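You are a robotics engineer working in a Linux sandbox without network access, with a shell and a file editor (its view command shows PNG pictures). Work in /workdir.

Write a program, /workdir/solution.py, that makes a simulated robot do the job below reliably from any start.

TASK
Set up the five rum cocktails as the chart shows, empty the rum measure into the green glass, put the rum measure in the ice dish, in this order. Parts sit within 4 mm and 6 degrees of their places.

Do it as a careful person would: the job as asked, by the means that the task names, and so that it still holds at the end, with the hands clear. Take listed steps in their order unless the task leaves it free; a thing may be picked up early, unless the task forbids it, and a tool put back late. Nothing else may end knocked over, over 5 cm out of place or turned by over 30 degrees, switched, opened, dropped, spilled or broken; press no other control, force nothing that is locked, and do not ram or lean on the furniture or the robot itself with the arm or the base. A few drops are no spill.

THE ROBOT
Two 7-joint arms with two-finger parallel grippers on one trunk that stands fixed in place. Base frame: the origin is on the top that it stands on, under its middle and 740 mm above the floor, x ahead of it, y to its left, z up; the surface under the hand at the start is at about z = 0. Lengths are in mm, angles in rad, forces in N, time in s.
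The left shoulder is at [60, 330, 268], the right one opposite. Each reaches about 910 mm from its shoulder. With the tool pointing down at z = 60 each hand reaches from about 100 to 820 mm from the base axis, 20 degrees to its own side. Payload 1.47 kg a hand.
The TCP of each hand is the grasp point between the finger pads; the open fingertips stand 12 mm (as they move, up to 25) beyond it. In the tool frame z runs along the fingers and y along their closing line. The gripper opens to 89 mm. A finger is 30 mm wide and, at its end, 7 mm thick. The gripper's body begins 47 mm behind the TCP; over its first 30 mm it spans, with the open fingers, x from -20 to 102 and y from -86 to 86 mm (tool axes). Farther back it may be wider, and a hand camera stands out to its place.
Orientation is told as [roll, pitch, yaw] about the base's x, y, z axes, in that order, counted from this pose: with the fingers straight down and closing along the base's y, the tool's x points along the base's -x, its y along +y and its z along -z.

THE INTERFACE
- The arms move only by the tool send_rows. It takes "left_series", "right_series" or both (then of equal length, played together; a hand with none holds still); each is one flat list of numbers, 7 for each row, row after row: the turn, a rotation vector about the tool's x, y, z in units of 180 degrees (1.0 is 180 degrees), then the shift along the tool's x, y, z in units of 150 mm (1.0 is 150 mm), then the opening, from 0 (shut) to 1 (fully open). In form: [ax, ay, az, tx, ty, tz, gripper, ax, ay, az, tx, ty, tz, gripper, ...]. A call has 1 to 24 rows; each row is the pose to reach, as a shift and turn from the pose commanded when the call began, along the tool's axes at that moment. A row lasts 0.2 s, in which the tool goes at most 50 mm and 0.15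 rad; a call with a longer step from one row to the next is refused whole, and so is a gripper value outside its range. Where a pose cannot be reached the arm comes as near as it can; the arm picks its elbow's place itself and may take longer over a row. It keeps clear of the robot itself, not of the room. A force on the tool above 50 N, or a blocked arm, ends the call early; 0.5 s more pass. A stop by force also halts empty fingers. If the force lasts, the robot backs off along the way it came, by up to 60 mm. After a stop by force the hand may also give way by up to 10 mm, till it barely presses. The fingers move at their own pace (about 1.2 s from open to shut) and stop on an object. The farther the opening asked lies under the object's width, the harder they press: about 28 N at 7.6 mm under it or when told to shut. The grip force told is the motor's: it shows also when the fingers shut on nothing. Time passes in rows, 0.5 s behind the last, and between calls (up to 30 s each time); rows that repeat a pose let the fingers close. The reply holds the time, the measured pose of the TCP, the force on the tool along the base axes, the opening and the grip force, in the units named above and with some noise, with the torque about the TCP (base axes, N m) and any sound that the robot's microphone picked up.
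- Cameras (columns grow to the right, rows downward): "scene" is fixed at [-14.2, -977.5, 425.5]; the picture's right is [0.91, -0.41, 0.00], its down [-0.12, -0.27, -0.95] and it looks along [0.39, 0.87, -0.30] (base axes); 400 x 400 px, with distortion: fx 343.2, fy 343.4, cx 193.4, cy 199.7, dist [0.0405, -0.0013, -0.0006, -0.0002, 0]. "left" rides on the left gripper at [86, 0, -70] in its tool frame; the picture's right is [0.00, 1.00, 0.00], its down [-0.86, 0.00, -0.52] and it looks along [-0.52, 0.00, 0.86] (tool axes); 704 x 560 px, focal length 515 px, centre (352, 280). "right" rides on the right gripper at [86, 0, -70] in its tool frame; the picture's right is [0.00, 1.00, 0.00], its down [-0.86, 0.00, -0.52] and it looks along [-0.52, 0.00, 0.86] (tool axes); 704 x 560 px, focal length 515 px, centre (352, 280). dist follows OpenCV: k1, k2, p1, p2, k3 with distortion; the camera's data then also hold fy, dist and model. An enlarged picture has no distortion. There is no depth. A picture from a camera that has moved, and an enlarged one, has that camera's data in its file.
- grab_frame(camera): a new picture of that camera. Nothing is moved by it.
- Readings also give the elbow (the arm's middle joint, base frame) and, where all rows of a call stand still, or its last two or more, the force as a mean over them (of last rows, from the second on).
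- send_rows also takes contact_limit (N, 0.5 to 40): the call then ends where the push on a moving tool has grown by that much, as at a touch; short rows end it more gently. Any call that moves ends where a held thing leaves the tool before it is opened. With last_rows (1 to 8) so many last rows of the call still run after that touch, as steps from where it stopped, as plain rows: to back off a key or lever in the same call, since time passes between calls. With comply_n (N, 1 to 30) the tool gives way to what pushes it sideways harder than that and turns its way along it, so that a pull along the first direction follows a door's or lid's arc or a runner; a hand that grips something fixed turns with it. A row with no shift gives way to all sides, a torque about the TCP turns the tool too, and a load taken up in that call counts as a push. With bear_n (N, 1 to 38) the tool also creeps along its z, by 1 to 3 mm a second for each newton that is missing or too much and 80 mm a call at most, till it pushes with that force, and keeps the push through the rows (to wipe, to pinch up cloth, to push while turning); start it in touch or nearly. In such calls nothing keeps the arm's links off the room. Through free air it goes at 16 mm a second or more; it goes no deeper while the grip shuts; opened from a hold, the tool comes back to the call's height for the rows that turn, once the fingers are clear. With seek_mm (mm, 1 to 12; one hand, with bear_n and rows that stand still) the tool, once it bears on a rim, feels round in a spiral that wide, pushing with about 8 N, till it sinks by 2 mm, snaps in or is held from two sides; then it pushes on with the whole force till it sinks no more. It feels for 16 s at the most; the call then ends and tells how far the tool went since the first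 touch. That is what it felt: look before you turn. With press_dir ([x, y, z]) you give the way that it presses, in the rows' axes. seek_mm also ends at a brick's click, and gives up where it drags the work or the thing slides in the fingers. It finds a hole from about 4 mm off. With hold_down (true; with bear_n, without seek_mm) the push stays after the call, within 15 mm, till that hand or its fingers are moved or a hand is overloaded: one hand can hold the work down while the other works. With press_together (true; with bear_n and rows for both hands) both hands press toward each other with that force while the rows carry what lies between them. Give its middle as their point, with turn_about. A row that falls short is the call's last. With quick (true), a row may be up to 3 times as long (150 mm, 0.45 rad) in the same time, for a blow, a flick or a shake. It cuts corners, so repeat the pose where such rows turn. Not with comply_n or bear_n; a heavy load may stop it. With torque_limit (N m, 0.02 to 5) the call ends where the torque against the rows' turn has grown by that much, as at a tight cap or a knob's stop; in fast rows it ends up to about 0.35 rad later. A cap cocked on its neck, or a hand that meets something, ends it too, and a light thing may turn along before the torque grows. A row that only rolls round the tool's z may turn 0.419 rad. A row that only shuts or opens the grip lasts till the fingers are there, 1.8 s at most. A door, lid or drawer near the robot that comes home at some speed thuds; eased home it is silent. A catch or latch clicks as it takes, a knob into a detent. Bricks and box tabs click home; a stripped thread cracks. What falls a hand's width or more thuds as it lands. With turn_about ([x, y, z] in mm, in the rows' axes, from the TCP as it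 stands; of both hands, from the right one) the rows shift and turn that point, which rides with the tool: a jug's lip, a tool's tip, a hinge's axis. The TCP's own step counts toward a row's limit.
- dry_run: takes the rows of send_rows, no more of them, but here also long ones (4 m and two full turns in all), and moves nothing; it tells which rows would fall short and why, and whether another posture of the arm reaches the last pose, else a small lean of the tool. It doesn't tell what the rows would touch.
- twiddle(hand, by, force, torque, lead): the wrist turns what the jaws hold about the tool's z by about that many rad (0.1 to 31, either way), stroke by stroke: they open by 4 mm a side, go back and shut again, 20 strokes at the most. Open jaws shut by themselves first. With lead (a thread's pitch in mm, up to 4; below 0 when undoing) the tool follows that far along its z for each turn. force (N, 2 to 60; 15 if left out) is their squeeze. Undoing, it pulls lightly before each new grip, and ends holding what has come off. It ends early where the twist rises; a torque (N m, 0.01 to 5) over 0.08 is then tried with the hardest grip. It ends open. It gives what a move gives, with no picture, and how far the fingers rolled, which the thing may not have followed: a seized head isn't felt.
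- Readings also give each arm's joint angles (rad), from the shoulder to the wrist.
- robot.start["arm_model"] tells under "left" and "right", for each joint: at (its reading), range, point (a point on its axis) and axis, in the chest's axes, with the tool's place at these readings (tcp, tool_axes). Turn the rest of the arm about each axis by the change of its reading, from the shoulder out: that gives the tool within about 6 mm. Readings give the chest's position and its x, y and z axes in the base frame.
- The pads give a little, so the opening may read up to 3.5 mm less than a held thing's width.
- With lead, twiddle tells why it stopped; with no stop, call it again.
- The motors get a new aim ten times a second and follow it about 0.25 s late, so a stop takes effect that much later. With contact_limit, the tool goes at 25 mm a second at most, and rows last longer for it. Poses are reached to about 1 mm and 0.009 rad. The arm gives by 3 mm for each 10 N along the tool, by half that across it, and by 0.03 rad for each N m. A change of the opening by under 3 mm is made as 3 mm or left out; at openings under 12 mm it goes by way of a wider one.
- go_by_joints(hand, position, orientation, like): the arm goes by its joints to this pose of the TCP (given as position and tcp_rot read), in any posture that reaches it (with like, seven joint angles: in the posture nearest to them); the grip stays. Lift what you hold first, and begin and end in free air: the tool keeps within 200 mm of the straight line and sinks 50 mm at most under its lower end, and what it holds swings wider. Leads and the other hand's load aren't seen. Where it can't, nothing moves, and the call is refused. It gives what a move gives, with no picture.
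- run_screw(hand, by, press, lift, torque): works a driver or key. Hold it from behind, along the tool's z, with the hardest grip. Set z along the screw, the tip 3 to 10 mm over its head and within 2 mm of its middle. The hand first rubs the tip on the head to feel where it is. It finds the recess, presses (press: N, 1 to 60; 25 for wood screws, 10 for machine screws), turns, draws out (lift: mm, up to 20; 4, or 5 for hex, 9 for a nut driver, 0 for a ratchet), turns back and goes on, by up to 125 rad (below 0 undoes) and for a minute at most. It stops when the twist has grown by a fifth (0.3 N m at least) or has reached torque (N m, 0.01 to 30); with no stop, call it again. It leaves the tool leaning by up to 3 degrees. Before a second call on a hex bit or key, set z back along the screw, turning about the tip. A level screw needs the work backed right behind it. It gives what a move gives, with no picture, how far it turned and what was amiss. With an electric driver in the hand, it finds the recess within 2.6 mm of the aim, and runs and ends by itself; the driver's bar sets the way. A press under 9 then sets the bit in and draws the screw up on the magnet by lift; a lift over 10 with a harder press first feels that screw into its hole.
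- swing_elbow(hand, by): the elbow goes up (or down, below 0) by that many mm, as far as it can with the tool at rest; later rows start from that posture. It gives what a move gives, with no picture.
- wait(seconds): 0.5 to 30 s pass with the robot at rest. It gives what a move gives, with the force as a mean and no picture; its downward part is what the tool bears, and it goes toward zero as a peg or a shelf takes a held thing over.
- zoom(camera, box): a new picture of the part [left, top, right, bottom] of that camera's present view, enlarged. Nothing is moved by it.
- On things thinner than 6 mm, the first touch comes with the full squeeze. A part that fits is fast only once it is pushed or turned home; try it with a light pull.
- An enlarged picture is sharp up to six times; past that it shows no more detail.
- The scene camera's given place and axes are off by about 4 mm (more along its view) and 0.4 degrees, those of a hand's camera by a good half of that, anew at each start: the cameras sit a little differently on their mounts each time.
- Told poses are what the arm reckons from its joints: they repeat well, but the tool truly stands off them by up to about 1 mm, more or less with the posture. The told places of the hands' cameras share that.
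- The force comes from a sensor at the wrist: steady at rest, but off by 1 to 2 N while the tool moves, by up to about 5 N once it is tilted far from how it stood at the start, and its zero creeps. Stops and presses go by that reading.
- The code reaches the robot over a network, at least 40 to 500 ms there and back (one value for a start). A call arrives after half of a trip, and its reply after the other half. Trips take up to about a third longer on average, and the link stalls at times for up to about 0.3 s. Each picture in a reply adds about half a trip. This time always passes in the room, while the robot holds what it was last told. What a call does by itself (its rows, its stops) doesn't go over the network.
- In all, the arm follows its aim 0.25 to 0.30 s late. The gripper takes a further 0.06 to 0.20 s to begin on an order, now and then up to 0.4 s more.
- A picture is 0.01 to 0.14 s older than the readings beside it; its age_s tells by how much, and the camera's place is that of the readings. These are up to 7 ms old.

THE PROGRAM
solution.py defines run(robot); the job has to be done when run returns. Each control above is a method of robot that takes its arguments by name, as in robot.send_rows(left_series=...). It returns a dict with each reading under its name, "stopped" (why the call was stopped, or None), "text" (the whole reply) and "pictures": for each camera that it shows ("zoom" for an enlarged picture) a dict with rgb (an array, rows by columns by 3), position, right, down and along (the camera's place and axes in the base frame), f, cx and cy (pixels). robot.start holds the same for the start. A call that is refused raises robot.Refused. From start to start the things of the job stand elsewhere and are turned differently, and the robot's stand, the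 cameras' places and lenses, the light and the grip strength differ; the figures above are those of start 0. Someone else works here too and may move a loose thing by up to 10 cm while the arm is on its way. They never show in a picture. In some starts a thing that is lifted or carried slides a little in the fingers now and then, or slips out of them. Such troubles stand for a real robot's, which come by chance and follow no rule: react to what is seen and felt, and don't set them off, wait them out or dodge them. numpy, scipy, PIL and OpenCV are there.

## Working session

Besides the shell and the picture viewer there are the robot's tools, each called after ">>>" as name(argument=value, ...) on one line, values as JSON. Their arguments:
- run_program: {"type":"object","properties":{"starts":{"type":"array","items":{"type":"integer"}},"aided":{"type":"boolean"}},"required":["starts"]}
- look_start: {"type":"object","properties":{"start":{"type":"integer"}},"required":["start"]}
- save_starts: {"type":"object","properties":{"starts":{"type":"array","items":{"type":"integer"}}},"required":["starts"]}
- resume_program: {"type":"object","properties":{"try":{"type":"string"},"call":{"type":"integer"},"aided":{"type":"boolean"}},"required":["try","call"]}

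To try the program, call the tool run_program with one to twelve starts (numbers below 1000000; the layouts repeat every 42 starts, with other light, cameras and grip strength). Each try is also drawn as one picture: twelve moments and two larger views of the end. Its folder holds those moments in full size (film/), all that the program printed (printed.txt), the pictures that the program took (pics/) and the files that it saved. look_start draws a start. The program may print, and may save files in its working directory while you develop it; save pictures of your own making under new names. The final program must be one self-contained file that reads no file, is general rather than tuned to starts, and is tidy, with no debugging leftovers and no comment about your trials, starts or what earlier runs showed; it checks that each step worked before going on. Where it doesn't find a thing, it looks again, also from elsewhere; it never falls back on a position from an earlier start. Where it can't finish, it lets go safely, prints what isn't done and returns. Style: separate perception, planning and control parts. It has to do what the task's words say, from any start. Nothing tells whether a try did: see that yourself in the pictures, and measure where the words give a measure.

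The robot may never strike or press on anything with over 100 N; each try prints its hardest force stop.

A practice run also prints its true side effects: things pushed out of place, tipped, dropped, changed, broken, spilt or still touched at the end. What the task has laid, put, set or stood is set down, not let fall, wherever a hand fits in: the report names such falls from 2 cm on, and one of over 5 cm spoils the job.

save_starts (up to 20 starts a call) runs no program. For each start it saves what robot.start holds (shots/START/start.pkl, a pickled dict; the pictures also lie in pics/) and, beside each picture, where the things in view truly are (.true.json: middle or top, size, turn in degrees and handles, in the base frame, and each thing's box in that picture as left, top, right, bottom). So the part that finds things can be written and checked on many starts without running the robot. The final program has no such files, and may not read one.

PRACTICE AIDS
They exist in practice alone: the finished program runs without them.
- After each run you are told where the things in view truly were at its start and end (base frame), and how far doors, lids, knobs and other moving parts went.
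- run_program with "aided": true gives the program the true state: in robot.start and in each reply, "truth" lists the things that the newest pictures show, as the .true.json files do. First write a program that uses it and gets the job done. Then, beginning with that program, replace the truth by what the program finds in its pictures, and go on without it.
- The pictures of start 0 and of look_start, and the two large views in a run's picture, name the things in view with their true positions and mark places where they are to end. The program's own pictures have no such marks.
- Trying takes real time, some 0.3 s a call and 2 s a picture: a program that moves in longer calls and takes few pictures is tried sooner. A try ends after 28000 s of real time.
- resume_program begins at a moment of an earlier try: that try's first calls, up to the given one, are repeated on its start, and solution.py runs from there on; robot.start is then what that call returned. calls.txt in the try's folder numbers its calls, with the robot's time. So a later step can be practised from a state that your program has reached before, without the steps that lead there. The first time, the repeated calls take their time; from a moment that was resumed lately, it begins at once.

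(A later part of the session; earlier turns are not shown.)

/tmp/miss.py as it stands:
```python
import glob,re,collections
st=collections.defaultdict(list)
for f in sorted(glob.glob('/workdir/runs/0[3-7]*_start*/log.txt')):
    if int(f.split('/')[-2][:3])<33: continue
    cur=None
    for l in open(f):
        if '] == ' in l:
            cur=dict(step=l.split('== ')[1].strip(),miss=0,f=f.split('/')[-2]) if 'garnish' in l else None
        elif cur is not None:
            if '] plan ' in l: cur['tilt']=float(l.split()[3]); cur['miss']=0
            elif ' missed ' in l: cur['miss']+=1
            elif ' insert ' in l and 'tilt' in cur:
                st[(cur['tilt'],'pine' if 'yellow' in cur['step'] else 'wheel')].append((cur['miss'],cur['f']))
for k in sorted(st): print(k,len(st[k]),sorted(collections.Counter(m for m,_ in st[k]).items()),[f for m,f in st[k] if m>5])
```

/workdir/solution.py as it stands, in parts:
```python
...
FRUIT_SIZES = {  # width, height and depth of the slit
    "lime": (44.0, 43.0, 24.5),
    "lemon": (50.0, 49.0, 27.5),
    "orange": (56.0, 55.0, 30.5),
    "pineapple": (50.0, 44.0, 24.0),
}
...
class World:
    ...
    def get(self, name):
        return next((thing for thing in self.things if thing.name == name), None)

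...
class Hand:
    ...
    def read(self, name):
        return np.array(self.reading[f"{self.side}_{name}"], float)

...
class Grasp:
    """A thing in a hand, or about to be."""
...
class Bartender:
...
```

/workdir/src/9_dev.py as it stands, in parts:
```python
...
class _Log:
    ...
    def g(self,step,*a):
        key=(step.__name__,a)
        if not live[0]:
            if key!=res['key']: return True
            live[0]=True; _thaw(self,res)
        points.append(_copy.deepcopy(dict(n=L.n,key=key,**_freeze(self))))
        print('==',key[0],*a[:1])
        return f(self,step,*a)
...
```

```bash
cd /workdir && cat src/2b_find.py
```

```text
def slab(profile):
    """The corners of a slice of fruit with this profile (x, z)."""
    return np.array([(x, side * FRUIT_THICKNESS / 2, z) for x, z in profile for side in (-1, 1)])


def wheel(kind):
    width, height, _ = FRUIT_SIZES[kind]
    return slab(ring(width / 2, 0, 0, height - width / 2)[:, :2])


def cone(kind, margin=0.0):
    """The corners of a vessel's outside."""
    height, radius, foot_radius = VESSELS[kind]
    return np.vstack([ring(radius + margin, height), ring(foot_radius + margin, 0)])


def ice_block():
    shrunk = box(*[(-ICE_SIDE / 2 + 3, ICE_SIDE / 2 - 3)] * 2, (3, ICE_SIDE - 3))
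    ball = box(*[(-1, -0.4, 0.4, 1)] * 3)
    return (shrunk[:, None] + 3 * ball / np.linalg.norm(ball, axis=1)[:, None]).reshape(-1, 3)


WEDGE = [(-10.8, 0), (10.8, 0), *((x, 44 - x**2 / 95) for x in np.linspace(-25, 25, 13))]
WELLS = WELL_PITCH * np.arange(-2, 3)  # along the board
SLOTS = box((0,), RACK_PITCH * np.arange(-2, 3), (RACK_FLOOR,))
MODELS = {  # solids with their shades, and the height at which most of their edges lie
    "glass": ([(ring(GLASS_RADIUS, GLASS_HEIGHT), -1),
               (ring(2 * RIM_RADIUS - GLASS_RADIUS, GLASS_HEIGHT), 1)], GLASS_HEIGHT),
    "measure": ([(ring(MEASURE_RADIUS, MEASURE_HEIGHT), 0),
                 (ring(MEASURE_RADIUS - 1.2, MEASURE_HEIGHT), 0)], MEASURE_HEIGHT),
    "board": ([(plate(BOARD_HALF, BOARD_TOP), 0)]
              + [(plate(LABEL_HALF, BOARD_TOP, x, LABEL_OFFSET), 0) for x in WELLS]
              + [(ring(WELL_RADIUS, BOARD_TOP, x, WELL_OFFSET), -1) for x in WELLS],
              BOARD_TOP),
    "dish": ([(plate((DISH_HALF, DISH_HALF), DISH_TOP - 0.7, rounding=12), 0)], DISH_TOP),
    "rack": ([(plate(RACK_HALF, RACK_FLOOR), 1)], RACK_FLOOR),
    "ice": ([(ice_block(), 0)], ICE_SIDE / 2),
    "lying glass": ([(ring(FOOT_RADIUS, 0), 0), (ring(26.1, GLASS_FLOOR), 0), (cone("glass"), 0)],
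                    0.0),
    "lying measure": ([(cone("measure"), 0)], 0.0),
    "pineapple": ([(slab(WEDGE), 0)], 25.0),
    **{kind: ([(wheel(kind), 0)], 25.0) for kind in ("lime", "lemon", "orange")},
}
FLOORS = {  # the edges that show when one looks into a vessel
    "glass": [(ring(24.2, 11.7), 0), (ring(25.9, 15.0), 0)],
    "measure": [(ring(MEASURE_FOOT_RADIUS - 1, 2.5), 0)],
}
SYMMETRY = {"board": 2 * np.pi, "rack": np.pi, "dish": np.pi / 2, "ice": np.pi / 2}
# How well the pictures have to bear a model out.
FOUND_FROM_AFAR = {"glass": 0.42, "measure": 0.44, "board": 0.58, "dish": 0.53, "rack": 0.5}
FOUND_CLOSE_UP = {"glass": 0.33, "measure": 0.33, "board": 0.5, "dish": 0.4, "rack": 0.3,
                  "ice": 0.33, **dict.fromkeys(FRUIT_SIZES, 0.4)}
QUARTER_TURNS = np.radians(np.arange(-42, 45, 6))
GLASS_HUES = {"green": (92, 16), "blue": (235, 30), "orange": (23, 4.5), "yellow": (46, 8),
              "red": (6, 6)}  # middle and spread, in degrees
OVEREXPOSED_HUES = {**GLASS_HUES, "green": (98, 12), "orange": (28, 6), "yellow": (52, 8)}
RIND_COLOURS = {"lime": (135, 182, 52), "lemon": (242, 224, 96), "orange": (239, 170, 88),
                "pineapple": (215, 166, 76)}


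def body_of(thing):
    """The corners of a convex solid that covers a thing, in its own axes."""
    return cone(thing.kind, 1.0) if thing.kind in VESSELS else MODELS[thing.kind][0][0][0]


def top_view(view, middle, size, cell):
    """The picture laid onto the level plane through `middle` (rows along x), and where it is
    clear."""
    corner = middle - view.eye - cell * np.array([*size, 0])
    seen = view.axes @ np.column_stack([(0, cell, 0), (cell, 0, 0), corner])
    pixels = view.camera.focal * seen[:2] + np.outer(view.camera.middle, seen[2])
    warp = np.vstack([pixels, seen[2]])
    colours, clear = (cv2.warpPerspective(image, warp, (2 * size[1] + 1, 2 * size[0] + 1),
                                          flags=cv2.INTER_LINEAR | cv2.WARP_INVERSE_MAP)
                      for image in (view.rgb, view.clear))
    return colours, clear > 0.99


def edge_field(views, middle, size, cell):
    """The edges in a level plane as the views agree on them: the cosine and sine of twice their
    direction, weighted by their clearness, and how much of each cell is in sight."""
    total = np.zeros((2 * size[0] + 1, 2 * size[1] + 1, 3), np.float32)
    for view in views:
        colours, clear = top_view(view, middle, size, cell)
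        clear = cv2.erode(clear.astype(np.uint8), np.ones((3, 3)))
        left, top, width, height = cv2.boundingRect(clear)
        part = np.s_[max(top - 3, 0):top + height + 3, max(left - 3, 0):left + width + 3]
        along_x = cv2.Sobel(colours[part], -1, 0, 1, scale=0.25)
        along_y = cv2.Sobel(colours[part], -1, 1, 0, scale=0.25)
        xx, yy, xy = (cv2.GaussianBlur((a * b).sum(2), (0, 0), 0.8)
                      for a, b in ((along_x, along_x), (along_y, along_y), (along_x, along_y)))
        scale = clear[part] / (xx + yy + 14.0**2)
        total[part] += np.dstack([(yy - xx) * scale, -2 * xy * scale, clear[part]])
    total /= np.maximum(total[..., 2:], 1)
    return total


def peaks(scores, count, apart):
    """The indices of the best peaks above 0, `apart` cells from each other."""
    left, found = scores.copy(), []
    for _ in range(count):
        x, y = np.unravel_index(left.argmax(), left.shape)
        if left[x, y] <= 0:
            break
        found.append((x, y))
        cv2.circle(left, (int(y), int(x)), int(apart), 0, -1)
    return found


def search(views, guess, span, turns=(0.0,), count=1):
    """The places within `span` (along x and y) of a guess, at these turns from it, where its
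    outline best matches the edges."""
    solids, height = MODELS[guess.shape]
    middle, eye = guess.foot + height * UP, views[0].eye
    cell = max(0.5, min(view.pixel_size(middle) for view in views))
    merged = 3 if guess.kind in ("board", "dish", "rack") else 2 if guess.lean else 1
    outlines = []
    for turn in turns:
        turned = replace(guess, yaw=guess.yaw + turn)
        points, directions, _ = views[0].outline(
            [(turned.placed(corners), shade) for corners, shade in solids], 2.0 * merged)
        rays = np.stack([points, points + 0.1 * directions]) - eye
        ends = (eye - middle + rays * (middle[2] - eye[2]) / rays[..., 2:])[..., :2]
        outlines.append((ends[0] / (cell * merged), 2 * np.arctan2(*(ends[1] - ends[0]).T[::-1])))
    reach = int(max(np.abs(cells).max() for cells, _ in outlines)) + 2
    half = np.ceil(np.broadcast_to(span, 2) / (cell * merged)).astype(int)
    edges = edge_field(views, middle, (half + reach) * merged, cell)
    edges = cv2.split(cv2.blur(edges, (merged, merged))[::merged, ::merged])
    best, best_turn = np.zeros((2, *2 * half + 1))
    for turn, (cells, angles) in zip(turns, outlines):
        sums = []
        for layer, weights in zip(edges, (np.cos(angles), np.sin(angles), 1.0)):
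            kernel = np.zeros((2 * reach + 1, 2 * reach + 1), np.float32)
            np.add.at(kernel, tuple(cells.round().astype(int).T + reach), weights)
            sums.append(cv2.filter2D(layer, -1, kernel)[reach:-reach, reach:-reach])
        scores = (sums[0] + sums[1]) / (sums[2] + 0.3 * len(cells))
        best, best_turn = np.maximum(best, scores), np.where(scores > best, turn, best_turn)
    return [(replace(guess, yaw=guess.yaw + best_turn[peak],
                     foot=guess.foot + [*(peak - half) * cell * merged, 0]), best[peak])
            for peak in peaks(best, count, 12 / (cell * merged))]


def fit_thing(view, thing, reaches=(5, 3, 2, 1.5)):
    leeway = (3, 3, 1, 0, 0, 0.1 if thing.kind in SYMMETRY else 0.0)
    if thing.lean:
        leeway = (1.5, 3, 3, 0.1, 0.03, 0)
    return align(view, MODELS[thing.shape][0], thing.foot, thing.axes, leeway, reaches)


def refined(views, thing):
    """A thing fitted in each view that shows it, and how well these views bear it out."""
    fits = [fit_thing(view, thing) for view in views]
    visible, support = np.array([(fit.visible, fit.support) for fit in fits]).T
    weights = (visible * support) ** 4 + 1e-12
    foot = np.average([fit.origin for fit in fits], 0, weights)
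    turn = np.average([wrap(yaw_of(fit.axes) - thing.yaw) for fit in fits], 0, weights)
    merit = np.average(support, 0, visible**2 + 1e-9) * min(visible.max() / 0.5, 1)
    return replace(thing, foot=at_height(foot, thing.foot[2]), yaw=thing.yaw + turn), merit


def colours_at(views, points):
    """The colours of the points in every view that shows them."""
    seen = [view.sample(view.rgb, pixels)[view.sample(view.clear, pixels) > 0.99]
            for view in views for pixels in [view.project(points)]]
    return np.vstack([*seen, np.zeros((1, 3), np.float32)])


def hues_at(views, points):
    """Their hues, in degrees, their saturations and their brightnesses."""
    return cv2.cvtColor(colours_at(views, points)[None] / 255, cv2.COLOR_RGB2HSV)[0].T


def colour_votes(view, glass):
    """How many spots of a glass's floor show each of the five colours. Spots that glare washes
    out have no vote, and those seen through the wall, which adds the counter's hue, a small one."""
    spots = glass.foot + np.vstack([ring(r, GLASS_FLOOR, corners=r) for r in (7, 14, 19)])
    at_rim = spots + (view.eye - spots) * (GLASS_HEIGHT - GLASS_FLOOR) / (view.eye - spots)[:, 2:]
    direct = np.linalg.norm((at_rim - glass.foot)[:, :2], axis=1) < RIM_RADIUS - 3
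    usual, overexposed = (np.array([hues[name] for name in COLOURS]).T[..., None]
                          for hues in (GLASS_HUES, OVEREXPOSED_HUES))
    votes = np.zeros(len(COLOURS))
    for chosen, weight in ((direct, 1.0), (~direct, 0.15)):
        if chosen.any():
            hue, saturation, brightness = hues_at([view], spots[chosen])
            middle, spread = np.where(brightness > 0.97, overexposed, usual)
            likeness = np.exp(-0.5 * (wrap(hue - middle, 360) / spread) ** 2)
            votes += weight * (likeness / (likeness.sum(0) + 0.05)) @ (saturation > 0.2)
    return votes


def colour_likeness(views, glass):
    """How much a glass looks like each colour, from 0 to 1; all alike if nothing shows."""
    votes = sum((colour_votes(view, glass) for view in views), np.ones(len(COLOURS)))
    return dict(zip(COLOURS, np.sqrt(votes / votes.sum())))


def paleness(views, thing):
    """The share of a thing's top that is greyer or whiter than the wooden counter about it."""
    def saturations(halves, z):
        grid = box(*(np.linspace(-half, half, 9) for half in halves), (0,))
        points = at_height(thing.middle, z) + grid @ upright(thing.yaw).T
        return hues_at(views, points[[z > 0 or thing.gap_to(point) > 10 for point in points]])[1]

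    *halves, radius, top = thing.outline
    halves = np.add(halves, radius)
    own, about = saturations(0.7 * halves, top), saturations(halves + 14, 0)
    return float(np.mean(own[:, None] < about - 0.15))


def sparkle(views, middle, span):
    """How much fine texture there is in a level plane, in 1 mm cells about `middle`. Ice has
    much of it. Steep views count most, and places that glare washes out hardly at all."""
    total, weight = 0.0, 0.02
    for view in views:
        colours, clear = top_view(view, middle, (span, span), 1.0)
        detail = ((colours - cv2.medianBlur(colours.astype(np.uint8), 9)) ** 2).sum(2)
        lit = cv2.blur((colours.min(2) < 240).astype(np.float32), (15, 15))
        steepness = (view.eye - middle)[2] / np.linalg.norm(view.eye - middle)
        trust = clear * (lit + 0.05) * steepness**6
        total, weight = total + trust * detail / (detail + 8.0**2), weight + trust
    return total / weight


def sparkle_of(views, block):
    return float(sparkle(views, block.foot + ICE_SIDE / 2 * UP, 13).mean())


def candidates(views, kind, count, middle, span):
    """What looks like things of a kind, with how much it does, best first."""
    turns = np.arange(0, SYMMETRY.get(kind, 0.01), np.radians(2 if kind == "board" else 4))
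    found = []
    for guess, _ in search(views, Thing(kind, middle), span, turns, count):
        thing, merit = refined(views, guess)
        if kind in ("dish", "rack", "measure"):
            merit *= min(0.2 + paleness(views, thing), 1)
        found.append((thing, merit))
    return sorted(found, key=lambda pair: -pair[1])


def find_ice(views, middle, yaw, reach, count):
    """Ice blocks that lie within a square about `middle`, the clearest first."""
    span = int(1.42 * reach)
    offsets = box(*[np.arange(-span, span + 1)] * 2, (0,)).reshape(2 * span + 1, -1, 3)
    inside = np.abs(offsets @ upright(yaw)).max(2) <= reach
    scores = sparkle(views, middle + ICE_SIDE / 2 * UP, span)
    scores = cv2.blur((scores - np.median(scores[inside])) * inside, (31, 31))
    print("  ice peaks", [round(float(scores[x, y]), 2) for x, y in peaks(scores + 1, 4, 34)])  #dev
    nearest = min(views, key=lambda view: level_distance(view.eye, middle))
    blocks = []
    for x, y in peaks(scores - 0.09, count, 1.1 * ICE_SIDE):
        guess = Thing("ice", middle + offsets[x, y], yaw)
        blocks += [block for block, _ in search([nearest], guess, 4, QUARTER_TURNS)] or [guess]
    return blocks


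def fruit_shapes(views, rack):
    """For each kind of fruit, how well its outline fits what stands in each of the slots."""
    racks = [(view, fit_thing(view, rack)) for view in views]
    racks = [(view, fit) for view, fit in racks if fit.visible >= 0.5 and fit.support >= 0.4]
    shapes = {kind: np.zeros(len(SLOTS)) for kind in FRUIT_SIZES}
    for (view, base), kind in product(racks, FRUIT_SIZES):
        fits = [align(view, MODELS[kind][0], base.origin + base.axes @ slot, base.axes,
                      (0.5, 0.5, 0.3, 0, 0, 0), (2, 1.5)) for slot in SLOTS]
        shapes[kind] += [fit.support * fit.visible / len(racks) for fit in fits]
    return shapes


def rind_colour(views, rack, slot):
    """The colour of what stands in a slot, by its most vivid spots: glare whitens the others."""
    arc = box(np.linspace(-19, 19, 15), (-1.5, 0, 1.5), (42,))
    arc[:, 2] -= arc[:, 0] ** 2 / 24
    colours = colours_at(views, rack.placed(slot + arc))
    vividness = np.ptp(colours, axis=1)
    return np.median(colours[vividness >= np.quantile(vividness, 0.75)], 0)


def find_fruit(views, rack, slots, kinds):
    """Fruit of these kinds in these slots of the rack, told apart by outline and colour."""
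    colours = np.array([rind_colour(views, rack, slot) for slot in SLOTS[slots]])
    unlike = colours[:, None] - [RIND_COLOURS[kind] for kind in kinds]
    unlike = np.linalg.norm(unlike - 0.4 * unlike.mean(2, keepdims=True), axis=2)
    shapes = fruit_shapes(views, rack)
    costs = unlike / 60 - np.array([shapes[kind][slots] for kind in kinds]).T / 0.08
    return [Thing(kinds[column], rack.point(*SLOTS[slots[row]]), rack.yaw, slot=slots[row])
            for row, column in zip(*optimize.linear_sum_assignment(costs))
            if np.ptp(colours[row]) > 35]


def new_things(world, views, kind, count, area):
< truncated lines 292-298 >
...LS and thing.foot[0] > CHART_FOOT
        if merit >= FOUND_FROM_AFAR[kind] and gap > 18 and not on_chart:
            found.append(thing)
    return found


def add_unmoved(world, views):
    """Add the missing things that are still about where they were last seen. The board and the
    rack are left to a wider search: moved along by a well or a slot, they would still fit here."""
    for was in list(world.last_seen.values()):
        if was.kind in (*VESSELS, "dish") and not was.lean:
            for thing, merit in candidates(views, was.kind, 1, was.foot, 25.0):
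                print("unmoved", was.name, thing.foot - was.foot, round(merit, 2))  #dev
                level = abs(world.floor_at(thing.foot, VESSEL_SIZE) - thing.foot[2]) < 5
                if merit >= FOUND_FROM_AFAR[was.kind] and level:
                    world.add(replace(was, foot=thing.foot, yaw=thing.yaw))


def add_glasses(world, views, area):
    """Glasses are told apart by their colours; one that shows none may be the only one left."""
    colours = [colour for colour in COLOURS if not world.get(f"{colour} glass")]
    glasses = colours and new_things(world, views, "glass", 14, area)[:len(COLOURS)]
    if not glasses:
        return
    all_votes = np.array([sum(colour_votes(view, glass) for view in views) for glass in glasses])
    votes = all_votes[:, [COLOURS.index(colour) for colour in colours]]
    print("colours", colours, votes.round().astype(int).tolist())  #dev
    rows, columns = optimize.linear_sum_assignment(np.sqrt(votes), maximize=True)
    sure = votes[rows, columns] >= 3
    one_left = len(glasses) == len(colours) == sure.sum() + 1
    for row, column, shown in zip(rows, columns, sure):
        if shown or (one_left and all_votes[row].sum() < 10):
            world.add(replace(glasses[row], colour=colours[column]))


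def add_ice_blocks(world, views):
    dish = world.get("dish")
    if dish and not world.load_of(dish):
        count = world.unserved("ice") - len(world.loose("ice"))
        for block in find_ice(views, dish.point(0, 0, DISH_FLOOR), dish.yaw, 54, count):
            world.add(block)


def add_fruit(world, views):
    """If a piece is missing from the rack, all that are left are told apart anew. One view is
    not enough for that: it may show them edge on."""
    rack, emptied = world.get("rack"), [thing.slot for thing in world.things if thing.served]
    slots = [slot for slot in range(len(SLOTS)) if slot not in emptied]
    kinds = [kind for kind in FRUIT_SIZES for _ in range(world.unserved(kind))]
    if rack and len(views) > 1 and len(world.load_of(rack)) < len(kinds):
        known, found = world.load_of(rack), find_fruit(views, rack, slots, kinds)
        if len(found) > len(known):
            world.things = [thing for thing in world.things if thing not in known]
            for fruit in found:
                world.add(fruit)


def complete(world, views, area):
    """Add to the world what it lacks and the views show within an area (middle, span)."""
    add_unmoved(world, views)
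    for kind in ("board", "dish", "rack"):
        if not world.get(kind):
            for thing in new_things(world, views, kind, 4, area)[:1]:
                world.add(thing)
    add_glasses(world, views, area)
    if not world.get("measure"):
        for measure in new_things(world, views, "measure", 14, area)[:1]:
            world.add(measure)
    add_ice_blocks(world, views)
    add_fruit(world, views)


def tiles(views, area, size):
    """Squares that cover an area, each with the view that shows it best."""
    middle, span = area
    counts = np.ceil(np.broadcast_to(span, 2) / size - 0.5).astype(int)
    for tile in middle + size * box(*(range(-count, count + 1) for count in counts), (0,)):
        spots = tile + size * box(*[np.linspace(-0.5, 0.5, 5)] * 2, (0,))
        shares = [view.sample(view.clear, view.project(spots)).mean() for view in views]
        best = np.argmax([share * (view.eye[2] / np.linalg.norm(view.eye - tile)) ** 2
                          for view, share in zip(views, shares)])
        if shares[best] > 0.2:
            yield tile, views[best]


def lifted(thing, view, by):
    """What looks the same in a view but lies higher."""
    ray = view.eye - thing.foot
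    return replace(thing, foot=thing.foot + ray * by / ray[2])


def without_known(world, view):
    """A copy of a view that leaves out the known things, but not what may lie on the board or
    in the dish."""
    view = copy(view)
    view.clear = view.clear.copy()
    for thing in world.things:
        if thing.kind == "board":
            for x in WELLS:
                view.hide(thing.placed(plate(LABEL_HALF, BOARD_TOP, x, LABEL_OFFSET)), 2)
        elif thing.kind == "rack":
            view.hide(thing.placed(np.vstack([plate(RACK_HALF, z) for z in (0, RACK_TOP)])), 2)
        elif thing.kind != "dish":
            view.hide(thing.placed(body_of(thing)), 2)
    return view


def stands_out(views, lying):
    """How much a lying measure, or the coloured base of a lying glass, is of one colour, the
    right one, and unlike what is about it."""
    def colours(view, xs, ys, zs):
        return colours_at([view], lying.placed(box(xs, ys, zs)))

    height, _, radius = VESSELS[lying.kind]
    length = GLASS_FLOOR if lying.kind == "glass" else height
    along, top = np.linspace(0.2, 0.8, 4) * length, np.linspace(-0.7, 0.7, 9) * radius
    scores = []
    for view in views:
        own = np.vstack([colours(view, [-np.sqrt(radius**2 - y**2)], [y], along)[:-1] for y in top])
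        if len(own) < 18:
            continue
        about = [colours(view, [0], [side * (radius + 9)], along) for side in (-1, 1)]
        about += [colours(view, [-radius], top, [z]) for z in (-7, length + 7)]
        colour = np.median(own, 0)
        contrast = np.mean([min(np.median(np.linalg.norm(others - colour, axis=1)) / 45, 1)
                            for others in about])
        hue, saturation = cv2.cvtColor(own[None] / 255, cv2.COLOR_RGB2HSV)[0].T[:2]
        right = saturation < 0.45
        if lying.colour:
            middle, spread = GLASS_HUES[lying.colour]
            right = (np.abs(wrap(hue - middle - 5, 360)) < spread + 14) & (saturation > 0.25)
        scores.append(contrast * right.mean())
    return float(np.mean(scores or 0))


def find_lying(world, views, area, vessel):
    """What looks like a vessel that has fallen over, the likeliest first."""
    guesses = []
    for tile, view in tiles(views, area, 160):
        lying = replace(vessel, foot=tile, lean=0.0).fallen_over()
        for guess, score in search([view], lying, 84, np.radians(np.arange(0, 360, 6)), 12):
            guess = lifted(guess, view, world.floor_at(guess.point(0, 0, 20), 60))
            guesses.append((score * stands_out(views, guess), guess))
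    fits = [refined(views, guess) for _, guess in sorted(guesses, key=lambda pair: -pair[0])[:8]]
    fits = [(merit * stands_out(views, thing), thing) for thing, merit in fits]
    print("  lying", [(thing.middle.round().tolist(), round(merit, 2)) for merit, thing in fits])  #dev
    return [thing for merit, thing in sorted(fits, key=lambda pair: -pair[0]) if merit > 0.15]


def find_on_top(world, views, area, vessel):
    """What looks like a vessel that stands on the board or in the dish."""
    found = []
    for guess, _ in candidates(views, vessel.kind, 4, area[0] + WELL_FLOOR * UP, area[1]):
        floor = world.floor_at(guess.foot, VESSEL_SIZE)
        thing, merit = refined(views, Thing(vessel.kind, at_height(guess.foot, floor), 0.0,
                                            vessel.colour))
        print("  on top", thing.foot, round(merit, 2))  #dev
        if floor and merit >= FOUND_FROM_AFAR[vessel.kind]:
            found.append(thing)
    return found


def find_stray_ice(world, views, area):
    """What looks like a block of ice anywhere in an area, the likeliest first."""
    guesses = []
    for tile, view in tiles(views, area, 160):
        scores = cv2.blur(sparkle(views, tile + ICE_SIDE / 2 * UP, 100), (27, 27))
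        for x, y in peaks(scores[16:-16, 16:-16] - 0.1, 3, ICE_SIDE):
            guess = Thing("ice", tile + [x - 84, y - 84, 0])
            guess = lifted(guess, view, world.floor_at(guess.foot, ICE_SIDE))
            guesses += [(score * sparkle_of(views, block), block)
                        for block, score in search([view], guess, 9, QUARTER_TURNS)]
    print("  stray", [(thing.foot.round().tolist(), round(float(merit), 2)) for merit, thing in sorted(guesses, key=lambda pair: -pair[0])[:4]])  #dev
    return [block for _, block in sorted(guesses, key=lambda pair: -pair[0])
            if block.foot[0] < CHART_FOOT + 50]


def find_fallen(world, views, area, name):
    """Guesses at where a missing vessel or block of ice has fallen, to be looked at closely."""
    was, views = world.last_seen.get(name), [without_known(world, view) for view in views]
    if name == "ice":
        glasses = [thing for thing in world.things if thing.kind == "glass" and thing.served
                   and not world.served_with(thing, "ice")]
        return [Thing("ice", glass.foot + GLASS_FLOOR * UP, served=True) for glass in glasses
                if was and glass.gap_to(was.foot) < 40] + find_stray_ice(world, views, area)[:3]
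    if was and was.kind in VESSELS:
        return find_on_top(world, views, area, was) + find_lying(world, views, area, was)[:3]
    return []


def outline_in(view, thing):
    return view.outline([(thing.placed(corners), 0) for corners, _ in MODELS[thing.shape][0]])[0]


def in_sight(view, thing):
    """Whether a view would show enough of a thing's outline to locate it."""
    share = np.mean(view.sample(view.clear, view.project(outline_in(view, thing))) > 0.99)
    return share >= (0.08 if thing.kind == "board" else 0.3)


def dazzled(view, thing):
    """Whether glare washes out the thing's place, as where the dish mirrors a lamp."""
    return np.mean(colours_at([view], outline_in(view, thing)).min(1) > 235) > 0.35


def close_fits(view, thing):
    """Fits of a thing to a close view, from the starts that suit it."""
    if thing.kind in FRUIT_SIZES:  # a wide search would slide along a slice seen edge on
        return [fit_thing(view, replace(thing, foot=thing.point(*shift)))
                for shift in box((0, -2, 2), (0, -1.5, 1.5), (0,))]
    if thing.kind in ("board", "dish", "rack"):
        return [fit_thing(view, thing, (*wide, 5, 3, 2, 1.5)) for wide in ((), (8,), (12, 8))]
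    if thing.kind == "ice" and thing.served:
        return [fit_thing(view, replace(thing, foot=thing.point(*shift), yaw=thing.yaw + turn))
                for turn in QUARTER_TURNS for shift in [(0, 0), *ring(2, 0, corners=4)]]
    turns = np.radians(np.arange(-12, 13, 3)) if thing.kind == "ice" or thing.lean else (0.0,)
    guesses = [guess for guess, _ in search([view], thing, 10, turns)] or [thing]
    if thing.shape == "glass" and thing.foot[2] == BOARD_TOP:  # it may lean on a well's edge
        rim = [(corners - GLASS_HEIGHT * UP, shade) for corners, shade in MODELS["glass"][0]]
        return [align(view, rim, guess.point(0, 0, GLASS_HEIGHT), guess.axes,
                      (3, 3, 4, 0.1, 0.1, 0), (12, 8, 5, 3, 2)) for guess in (thing, *guesses)]
    return [fit_thing(view, guess) for guess in guesses]


def locate(view, thing):
    """The thing as a close view shows it, or None if it is not about where it should be. A fit
    that lands just where it was expected needs less support."""
    fit = max(close_fits(view, thing), key=lambda fit: fit.support)
    found = replace(thing, foot=at_height(fit.origin, thing.foot[2]), yaw=yaw_of(fit.axes))
    alike = True
    if thing.kind == "ice" and (thing.served or fit.visible > 0.6):
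        # Glare may leave nothing of a block but its outline.
        alike = fit.support > 0.45 or sparkle_of([view], found) > (0.5 if thing.served else 0.12)
    elif thing.lean:
        as_known = fit.support > 0.4 and level_distance(found.middle, thing.middle) < 3
        alike = as_known or stands_out([view], found) > 0.3  # a slanting view dulls its colour
        print("  stands out", round(stands_out([view], found), 2))  #dev
    print("  loc", thing.name, fit.origin - thing.foot, round(np.degrees(wrap(found.yaw - thing.yaw)), 1), f"s{fit.support:.2f} m{sparkle_of([view], found):.2f} v{fit.visible:.2f}")  #dev
    bar = FOUND_CLOSE_UP[thing.kind] * (0.8 if level_distance(found.foot, thing.foot) < 1.5 else 1)
    return found if fit.support >= bar and alike else None


def ice_yaw(view, block):
    """The turn of a block in a glass, from straight above. Its pale corners, reaching out over
    the coloured floor, tell that better than its bumpy outline."""
    angles, radii = np.arange(144) * np.pi / 72, np.linspace(17, 20, 9)
    spots = block.point(0, 0, ICE_SIDE - 3) + radii[:, None, None] * bearing(angles)
    colours = view.sample(view.rgb, view.project(spots))
    saturation = cv2.cvtColor(colours / 255, cv2.COLOR_RGB2HSV)[..., 1]
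    turn = wrap(np.angle((saturation * np.exp(4j * angles)).sum()) / 4 - block.yaw, np.pi / 2)
    return block.yaw + turn if abs(turn) < np.radians(8) else block.yaw


def held_fit(view, kind, foot, axes, full):
    """Fit a glass or the measure that is held, given how it sat before (in the tool's axes).
    It can only have slid between the pads and turned about their closing line. If it is full,
    its floor is hidden, and a turn does not show."""
    rim = MODELS[kind][1] * UP
    edges, turns = (MODELS[kind][0], ()) if full else (MODELS[kind][0] + FLOORS[kind], (-0.1, 0.1))
    solids = [(corners - rim, shade) for corners, shade in edges]
    leeway = (2, 0.7, 2, 0.02, 0 if full else 0.06, 0)

    def from_start(slide, turn):
        turned = view.tool @ axes @ Rotation.from_rotvec([0, turn, 0]).as_matrix()
        origin = view.tcp + view.tool @ (foot + axes @ (rim + slide))
        return align(view, solids, origin, turned, leeway, (8, 4, 2))

    def merit(slide, fit):
        return fit.support - 0.03 * slide.any() - 0.002 * np.linalg.norm(slide)

    fits = [(slide, from_start(slide, 0)) for slide in box((0, -4, 4), (0,), range(-30, 19, 3))]
    fits = sorted(fits, key=lambda pair: -merit(*pair))[:4]
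    fits += [(slide, from_start(slide, turn)) for slide, _ in fits for turn in turns]
    fit = max(fits, key=lambda pair: merit(*pair))[1]
    return replace(fit, origin=fit.origin - fit.axes @ rim)


def has_rum(view, fit):
    """Whether the edge of a liquid shows on the wall of the measure that this fit has found."""
    edges = [ring(np.interp(z, (0, MEASURE_HEIGHT), (MEASURE_FOOT_RADIUS, MEASURE_RADIUS)) - 1.2, z)
             for z in range(14, 46, 4)]
    fits = [align(view, [(edge, 0)], fit.origin, fit.axes, (1, 1, 1, 0, 0, 0), (3, 2))
            for edge in edges]
    print("  rum", round(max(fit.support for fit in fits), 2))  #dev
    return max(fit.support for fit in fits) > 0.25
```

```bash
cd /workdir && python3 /tmp/miss.py; cat > /tmp/ins.py <<'E'
import glob,re,collections,numpy as np
st=collections.defaultdict(list)
for f in sorted(glob.glob('/workdir/runs/0[3-7]*_start*/log.txt')):
    if int(f.split('/')[-2][:3])<33: continue
    cur=None
    for l in open(f):
        if '] == ' in l:
            cur=dict(step=l.split('== ')[1].strip(),miss=0,f=f.split('/')[-2]) if 'garnish' in l else None
        elif cur is not None:
            if '] plan ' in l: cur['tilt']=float(l.split()[3]); cur['miss']=0
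            elif ' missed ' in l:
                cur['miss']+=1
                v=[np.array(x.split(),float) for x in re.findall(r'\[([^\]]*)\]',l)[1:]]
                st['miss',cur['step']].append(v[1][2])
            elif ' insert ' in l and 'tilt' in cur:
                v=[np.array(x.split(),float) for x in re.findall(r'\[([^\]]*)\]',l)[1:]]
                st['ins',cur['step']].append(v[1][2])
for k in sorted(st): print(k,len(st[k]),np.percentile(st[k],[0,2,10,50,90,98,100]).round(1))
E
python3 /tmp/ins.py; cat runs/072_start422/printed.txt; sed -n 395,500p runs/072_start422/calls.txt | cut -c1-150 | head -20
```

```text
(-0.65, 'pine') 3 [(0, 2), (2, 1)] []
(-0.65, 'wheel') 15 [(0, 15)] []
(-0.45, 'pine') 6 [(0, 4), (2, 2)] []
(-0.45, 'wheel') 20 [(0, 17), (1, 3)] []
(-0.25, 'pine') 16 [(0, 10), (1, 4), (4, 1), (11, 1)] ['041_start46']
(-0.25, 'wheel') 45 [(0, 45)] []
(0.0, 'pine') 59 [(0, 47), (1, 9), (2, 2), (9, 1)] ['041_start31']
(0.0, 'wheel') 239 [(0, 234), (1, 5)] []
(0.25, 'pine') 1 [(0, 1)] []
(0.25, 'wheel') 42 [(0, 41), (1, 1)] []
(0.65, 'wheel') 4 [(0, 4)] []
('ins', 'garnish blue') 87 [-0.8 -0.5 -0.2  0.   0.4 20.5 20.8]
('ins', 'garnish green') 107 [-1.  -0.9 -0.5 -0.1  0.3  0.7 20.9]
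('ins', 'garnish orange') 86 [-0.7 -0.7 -0.4 -0.1  0.2 11.3 26.3]
('ins', 'garnish red') 85 [-0.8 -0.6 -0.3  0.   0.2  0.5  0.6]
('ins', 'garnish yellow') 85 [-0.7 -0.6 -0.5 -0.2  0.2  0.3  0.4]
('miss', 'garnish blue') 2 [26.7 26.7 26.8 27.1 27.4 27.5 27.5]
('miss', 'garnish green') 2 [24.8 24.8 24.9 25.2 25.5 25.6 25.6]
('miss', 'garnish orange') 1 [31.8 31.8 31.8 31.8 31.8 31.8 31.8]
('miss', 'garnish red') 2 [27.1 27.1 27.1 27.2 27.4 27.4 27.4]
('miss', 'garnish yellow') 47 [22.6 23.3 23.5 23.8 24.2 24.2 24.5]
Trouble: the pineapple is not where it was let go.
Trouble: the pineapple is not where it was.
Trouble: the fingers do not get hold of the pineapple.
Trouble: the fingers do not get hold of the pineapple.
Trouble: the fingers do not get hold of the pineapple.
Trouble: the pineapple is not where it was.
Trouble: the fingers do not get hold of the pineapple.
Trouble: the fingers do not get hold of the pineapple.
Trouble: the pineapple is not where it was.
Trouble: the pineapple is not where it was.
Trouble: the fingers do not get hold of the pineapple.
Trouble: the fingers do not get hold of the pineapple.
Not done: put the pineapple on the yellow glass; pour the rum and put the measure into the dish
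395 630.0 s send_rows
396 631.2 s send_rows
397 632.5 s send_rows
398 634.4 s send_rows
399 636.3 s send_rows
400 636.6 s dry_run
401 640.7 s send_rows
402 644.8 s send_rows
403 644.9 s grab_frame
404 647.3 s send_rows
405 647.5 s grab_frame
406 648.9 s send_rows
407 650.3 s send_rows
408 652.4 s send_rows
409 653.7 s send_rows
410 655.0 s send_rows
411 656.5 s send_rows
412 657.9 s send_rows
413 659.4 s send_rows
414 660.9 s send_rows
```

```bash
cd /workdir; for r in 041_start46 041_start31; do echo $r; awk '/== garnish yellow/{p=1} /== garnish red/{p=0} p' runs/$r/log.txt | cut -c1-130; done
```

```text
041_start46
[369] == garnish yellow
[372] plan right -0.25 1.89
[377]   loc rack [-0.12 -0.8  -1.25] 0.2 s0.66 m0.63 v0.94
[377]   loc pineapple [0.09 1.   0.05] 0.0 s0.77 m0.39 v1.00
[379]   loc pineapple [0.39 0.44 0.34] 0.0 s0.80 m0.35 v1.00
[387]   loc yellow glass [ 0.08 -0.67  0.53] 0.0 s0.69 m0.07 v0.90
[389]   loc yellow glass [-0.03 -0.12  0.48] 0.0 s0.72 m0.04 v0.64
[393]   missed [0. 0. 0.] [ 1.03 -0.34 24.12]
[397]   missed [-0.24  0.44  0.  ] [ 0.49  0.53 23.92]
[401]   missed [-0.62  1.14  0.  ] [-0.21  1.03 22.62]
[406]   missed [ 0.85 -1.58  0.  ] [ 0.79 -1.67 24.02]
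[410]   missed [-0.95  1.76  0.  ] [-0.47  2.06 23.62]
[414]   missed [ 1.28 -2.38  0.  ] [ 1.59 -2.97 23.92]
[419]   missed [ 0.19 -0.35  0.  ] [ 0.49 -0.97 23.72]
[422]   missed [-1.38  2.55  0.  ] [-1.21  3.63 23.62]
[427]   missed [0. 0. 0.] [ 0.19 -0.07 23.52]
[431]   missed [ 1.14 -2.11  0.  ] [ 1.43 -2.04 23.42]
[435]   missed [-1.28  2.38  0.  ] [-1.01  1.83 23.52]
[439]   insert [-0.47  0.88  0.  ] [ 0.29  1.93 -0.58] [ 0.  -0.3  0. ]
[442]   loc pineapple [0.41 1.85 0.49] 0.0 s0.77 m0.46 v1.00
041_start31
[377] == garnish yellow
[380] plan right 0.0 2.06
[384]   loc rack [ 0.2   0.01 -0.74] 0.0 s0.72 m0.54 v1.00
[384]   loc pineapple [-0.24  0.13  0.04] 0.0 s0.62 m0.42 v1.00
[386]   loc pineapple [ 0.   -0.62  0.37] 0.0 s0.85 m0.32 v1.00
[395]   loc yellow glass [-0.03 -0.13  0.28] 0.0 s0.76 m0.36 v0.69
[397]   loc yellow glass [ 0.19 -0.2   0.47] 0.0 s0.70 m0.14 v0.58
[401]   missed [0. 0. 0.] [ 0.07 -0.14 24.5 ]
[406]   missed [-0.51  0.86  0.  ] [-0.73  0.46 23.9 ]
[414]   missed [ 0.66 -1.12  0.  ] [ 1.14 -0.39 23.5 ]
[420]   missed [-0.91  1.55  0.  ] [-1.13  1.66 23.8 ]
[425]   missed [ 0.96 -1.64  0.  ] [ 0.77 -1.34 23.6 ]
[429]   missed [ 1.27 -2.15  0.  ] [ 1.44 -2.49 23.5 ]
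[433]   missed [-0.51  0.86  0.  ] [-0.63  0.86 23.8 ]
[437]   missed [ 1.07 -1.81  0.  ] [ 0.87 -1.44 23.6 ]
[441]   missed [-1.47  2.5   0.  ] [-1.53  2.56 23.6 ]
[447]   insert [-0.05  0.09  0.  ] [ 0.47  0.36 -0.3 ] [-0.8 -0.1  0.6]
[450]   loc pineapple [ 1.25 -0.72  0.32] 0.0 s0.57 m0.42 v1.00
```

```bash
cd /workdir && cat runs/074_start422/printed.txt | cut -c1-400; cat tools/build.py; python3 - <<'E'
import glob,re,collections,numpy as np
st=collections.defaultdict(list)
for f in sorted(glob.glob('/workdir/runs/0[3-7]*_start*/log.txt')):
    if int(f.split('/')[-2][:3])<45: continue
    cur=''
    for l in open(f):
        if '] == ' in l: cur=l.split('== ')[1].split()[0]
        elif ' insert ' in l:
            v=[np.array(x.split(),float) for x in re.findall(r'\[([^\]]*)\]',l)[1:]]
            st[cur].append(v[1][2])
for k in sorted(st): print(k,len(st[k]),np.sort(st[k])[:4],np.sort(st[k])[-14:])
E
```

```text
position [308.6, -144.1, 134.8]
tcp_rot [-0.004, -0.649, -1.07]
width 6.7
finger_force 1.3
contact_force [-0.4, -0.4, 0.0]
{'name': 'yellow glass', 'centre': [304.0, -137.0, 54.0], 'size': [58.0, 58.0, 82.0], 'yaw': -10.0, 'tilt': 0, 'foot_top_z': [13.0, 95.0]}
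{'name': 'pineapple wedge', 'centre': [313.0, -153.0, 116.0], 'size': [50.0, 7.0, 44.0], 'yaw': 119.0, 'tilt': 16, 'foot_top_z': [88.0, 144.0]}
"""build.py stub|dev|final [out] [RUNDIR CALL]  (resume at the step that began after CALL)"""
import sys,pickle
mode=sys.argv[1]
parts={'dev':['1_facts','2a_core','2b_find','3_planning','4_control','5_job','9_dev'],
       'final':['1_facts','2a_core','2b_find','3_planning','4_control','5_job']}[mode]
out=sys.argv[2] if len(sys.argv)>2 and sys.argv[2]!='-' else '/workdir/solution.py'
s=''.join(open(f'/workdir/src/{p}.py').read() for p in parts)
if mode=='final': s=''.join(l for l in s.splitlines(True) if '#dev' not in l)
if len(sys.argv)>3:
    d=pickle.load(open(sys.argv[3]+'/log.pkl','rb'))
    p=[p for p in d['points'] if p['n']==int(sys.argv[4])][0]
    p['start']={k:d['start'][k] for k in('arm_model','chest position')}
    s=s.replace('_RESUME = None','_RESUME = '+repr(pickle.dumps(p)))
open(out,'w').write(s)
add_rum 55 [-0.8 -0.6 -0.5 -0.5] [0.11 0.2  0.2  0.2  0.3  0.37 0.4  0.4  0.93 1.   1.2  1.75 2.11 2.48]
garnish 270 [-0.99 -0.9  -0.82 -0.73] [ 0.4   0.4   0.41  0.49  0.5   0.5   0.5   0.53  0.6   0.73  3.1   5.
 20.5  20.8 ]
place_glass 368 [-0.7  -0.67 -0.61 -0.6 ] [0.74 0.8  0.8  0.9  0.9  0.9  0.9  0.94 1.1  1.62 2.8  3.07 3.11 3.6 ]
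```

```bash
cd /workdir && grep -n -E " insert .* (3\.1|5\.) *\] \[" runs/0[4-7]*_start*/log.txt | head; for f in $(grep -l -E " insert .* (3\.1|5\.) *\] \[" runs/0[4-7]*_start*/log.txt); do echo $f; grep -B12 -A4 -E " insert .* (3\.1|5\.) *\] \[" $f | cut -c1-120; done | head -80
```

```text
runs/051_start238/log.txt:114:[325]   insert [0. 0. 0.] [-0.05  0.12  5.  ] [-0.1  0.2  0.7]
runs/052_start316/log.txt:118:[319]   insert [0. 0. 0.] [0.13 0.16 3.1 ] [-1.   0.  -0.8]
runs/051_start238/log.txt
[274]   loc lime [0.24 0.15 0.06] 0.0 s0.79 m0.43 v1.00
[276]   loc lime [ 0.96  0.95 -0.06] 0.0 s0.84 m0.39 v1.00
[286]   loc green glass [-0.33 -0.35  0.53] 0.0 s0.71 m0.75 v0.70
[288]   loc green glass [-0.02 -0.48  0.53] 0.0 s0.69 m0.49 v0.57
[292]   insert [0. 0. 0.] [ 0.41 -0.52 -0.2 ] [ 0.6  0.6 -0.4]
[295]   loc lime [0.4  0.23 0.08] 0.0 s0.80 m0.79 v1.00
[295] == garnish blue
[302] plan right -0.65 1.29
[306]   out of sight rack
[308]   loc lime [ 1.13  0.69 -0.05] 0.0 s0.84 m0.22 v1.00
[319]   loc blue glass [-0.32  1.13  0.24] 0.0 s0.75 m0.00 v0.58
[321]   loc blue glass [-0.1   0.    0.28] 0.0 s0.66 m0.00 v1.00
[325]   insert [0. 0. 0.] [-0.05  0.12  5.  ] [-0.1  0.2  0.7]
[328]   loc lime [-0.27 -0.29  0.87] 0.0 s0.77 m0.18 v1.00
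[328] == garnish orange
[331] plan right 0.0 2.13
[335]   loc rack [ 0.53  1.77 -0.31] -0.2 s0.72 m0.23 v1.00
runs/052_start316/log.txt
[267]   loc lime [-0.3   0.02  0.11] 0.0 s0.82 m0.62 v1.00
[269]   loc lime [0.36 0.86 0.28] 0.0 s0.79 m0.49 v1.00
[278]   loc green glass [-0.48 -1.04  0.4 ] 0.0 s0.84 m0.67 v0.70
[280]   loc green glass [0.22 0.31 0.61] 0.0 s0.76 m0.49 v0.58
[283]   insert [0. 0. 0.] [0.34 0.25 0.2 ] [0.5 0.  0.4]
[286]   loc lime [0.15 0.73 0.06] 0.0 s0.87 m0.69 v1.00
[286] == garnish blue
[293] plan right -0.65 1.28
[297]   out of sight rack
[299]   loc lime [ 0.11  0.16 -0.48] 0.0 s0.71 m0.23 v1.00
[310]   loc blue glass [-0.98  1.67  0.45] 0.0 s0.68 m0.00 v0.59
[312]   loc blue glass [-0.36 -0.05  0.56] 0.0 s0.67 m0.01 v1.00
[319]   insert [0. 0. 0.] [0.13 0.16 3.1 ] [-1.   0.  -0.8]
[322]   loc lime [ 1.26 -2.07 -0.92] 0.0 s0.91 m0.16 v1.00
[322] == garnish orange
[329] plan left 0.0 2.36
[333]   loc rack [-0.04  0.22 -0.49] -0.0 s0.81 m0.64 v1.00
```

```bash
cd /workdir && cat >> src/9_dev.py <<'E'
_PINE = None
if _PINE:
    _att3=Bartender.attempt; _ins3=Grasp.insert; _hf=holds_for; _p={}
    def _only3(self,step,*a):
        if a[:1]==(_PINE.get('colour','yellow'),) and step.__name__!='add_ice': return _att3(self,step,*a)
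        return True
    def _truth(g,tag):
        t=g.hand.robot.grab_frame(camera=g.hand.side)['truth']; t=t['things'] if isinstance(t,dict) else t
        t=[x for x in t if g.thing.kind in x['name'] and x['centre'][2]>60]
        print('   T',tag,[(x['centre'],x['tilt']) for x in t],g.hand.read('finger_force'),g.hand.read('width'))
    def _insert3(g,seat,depth,groping,*a):
        if g.thing.kind not in FRUIT_SIZES: return _ins3(g,seat,depth,groping,*a)
        rng=_p.setdefault('rng',np.random.default_rng(int(abs(g.hand.robot.start['left_position'][0])*10)))
        _p['n']=_p.get('n',0)+1
        way=groping.offsets[-1]/np.linalg.norm(groping.offsets[-1])
        bias=rng.choice([-1,1])*(_PINE['bias'][min(_p['n'],len(_PINE['bias']))-1])
        print('BIAS',bias); _truth(g,'start')
        m=groping.missed
        groping.missed=lambda l:(m(l),_truth(g,round(float(l@way+bias),1)))
        return _ins3(g,seat+bias*way,depth,groping,*a)
    def holds_for(shape,*a):
        h=_hf(shape,*a)
        if shape in FRUIT_SIZES and 'tilt' in _PINE: h=[replace(x,cost=0 if any(abs(t-_PINE['tilt'])<.01 for t in x.tilts) else 2,tilts=tuple(sorted(x.tilts,key=lambda t:abs(t-_PINE['tilt'])))[:2]) for x in h]
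        return h
    Bartender.attempt=_only3; Grasp.insert=_insert3
E
python3 tools/build.py dev && sed -i "s/^_PINE = None/_PINE = dict(bias=[3.0,0],tilt=-0.65)/" solution.py && python3 -c "import ast;ast.parse(open('solution.py').read())"
```

```text
(no output)
```

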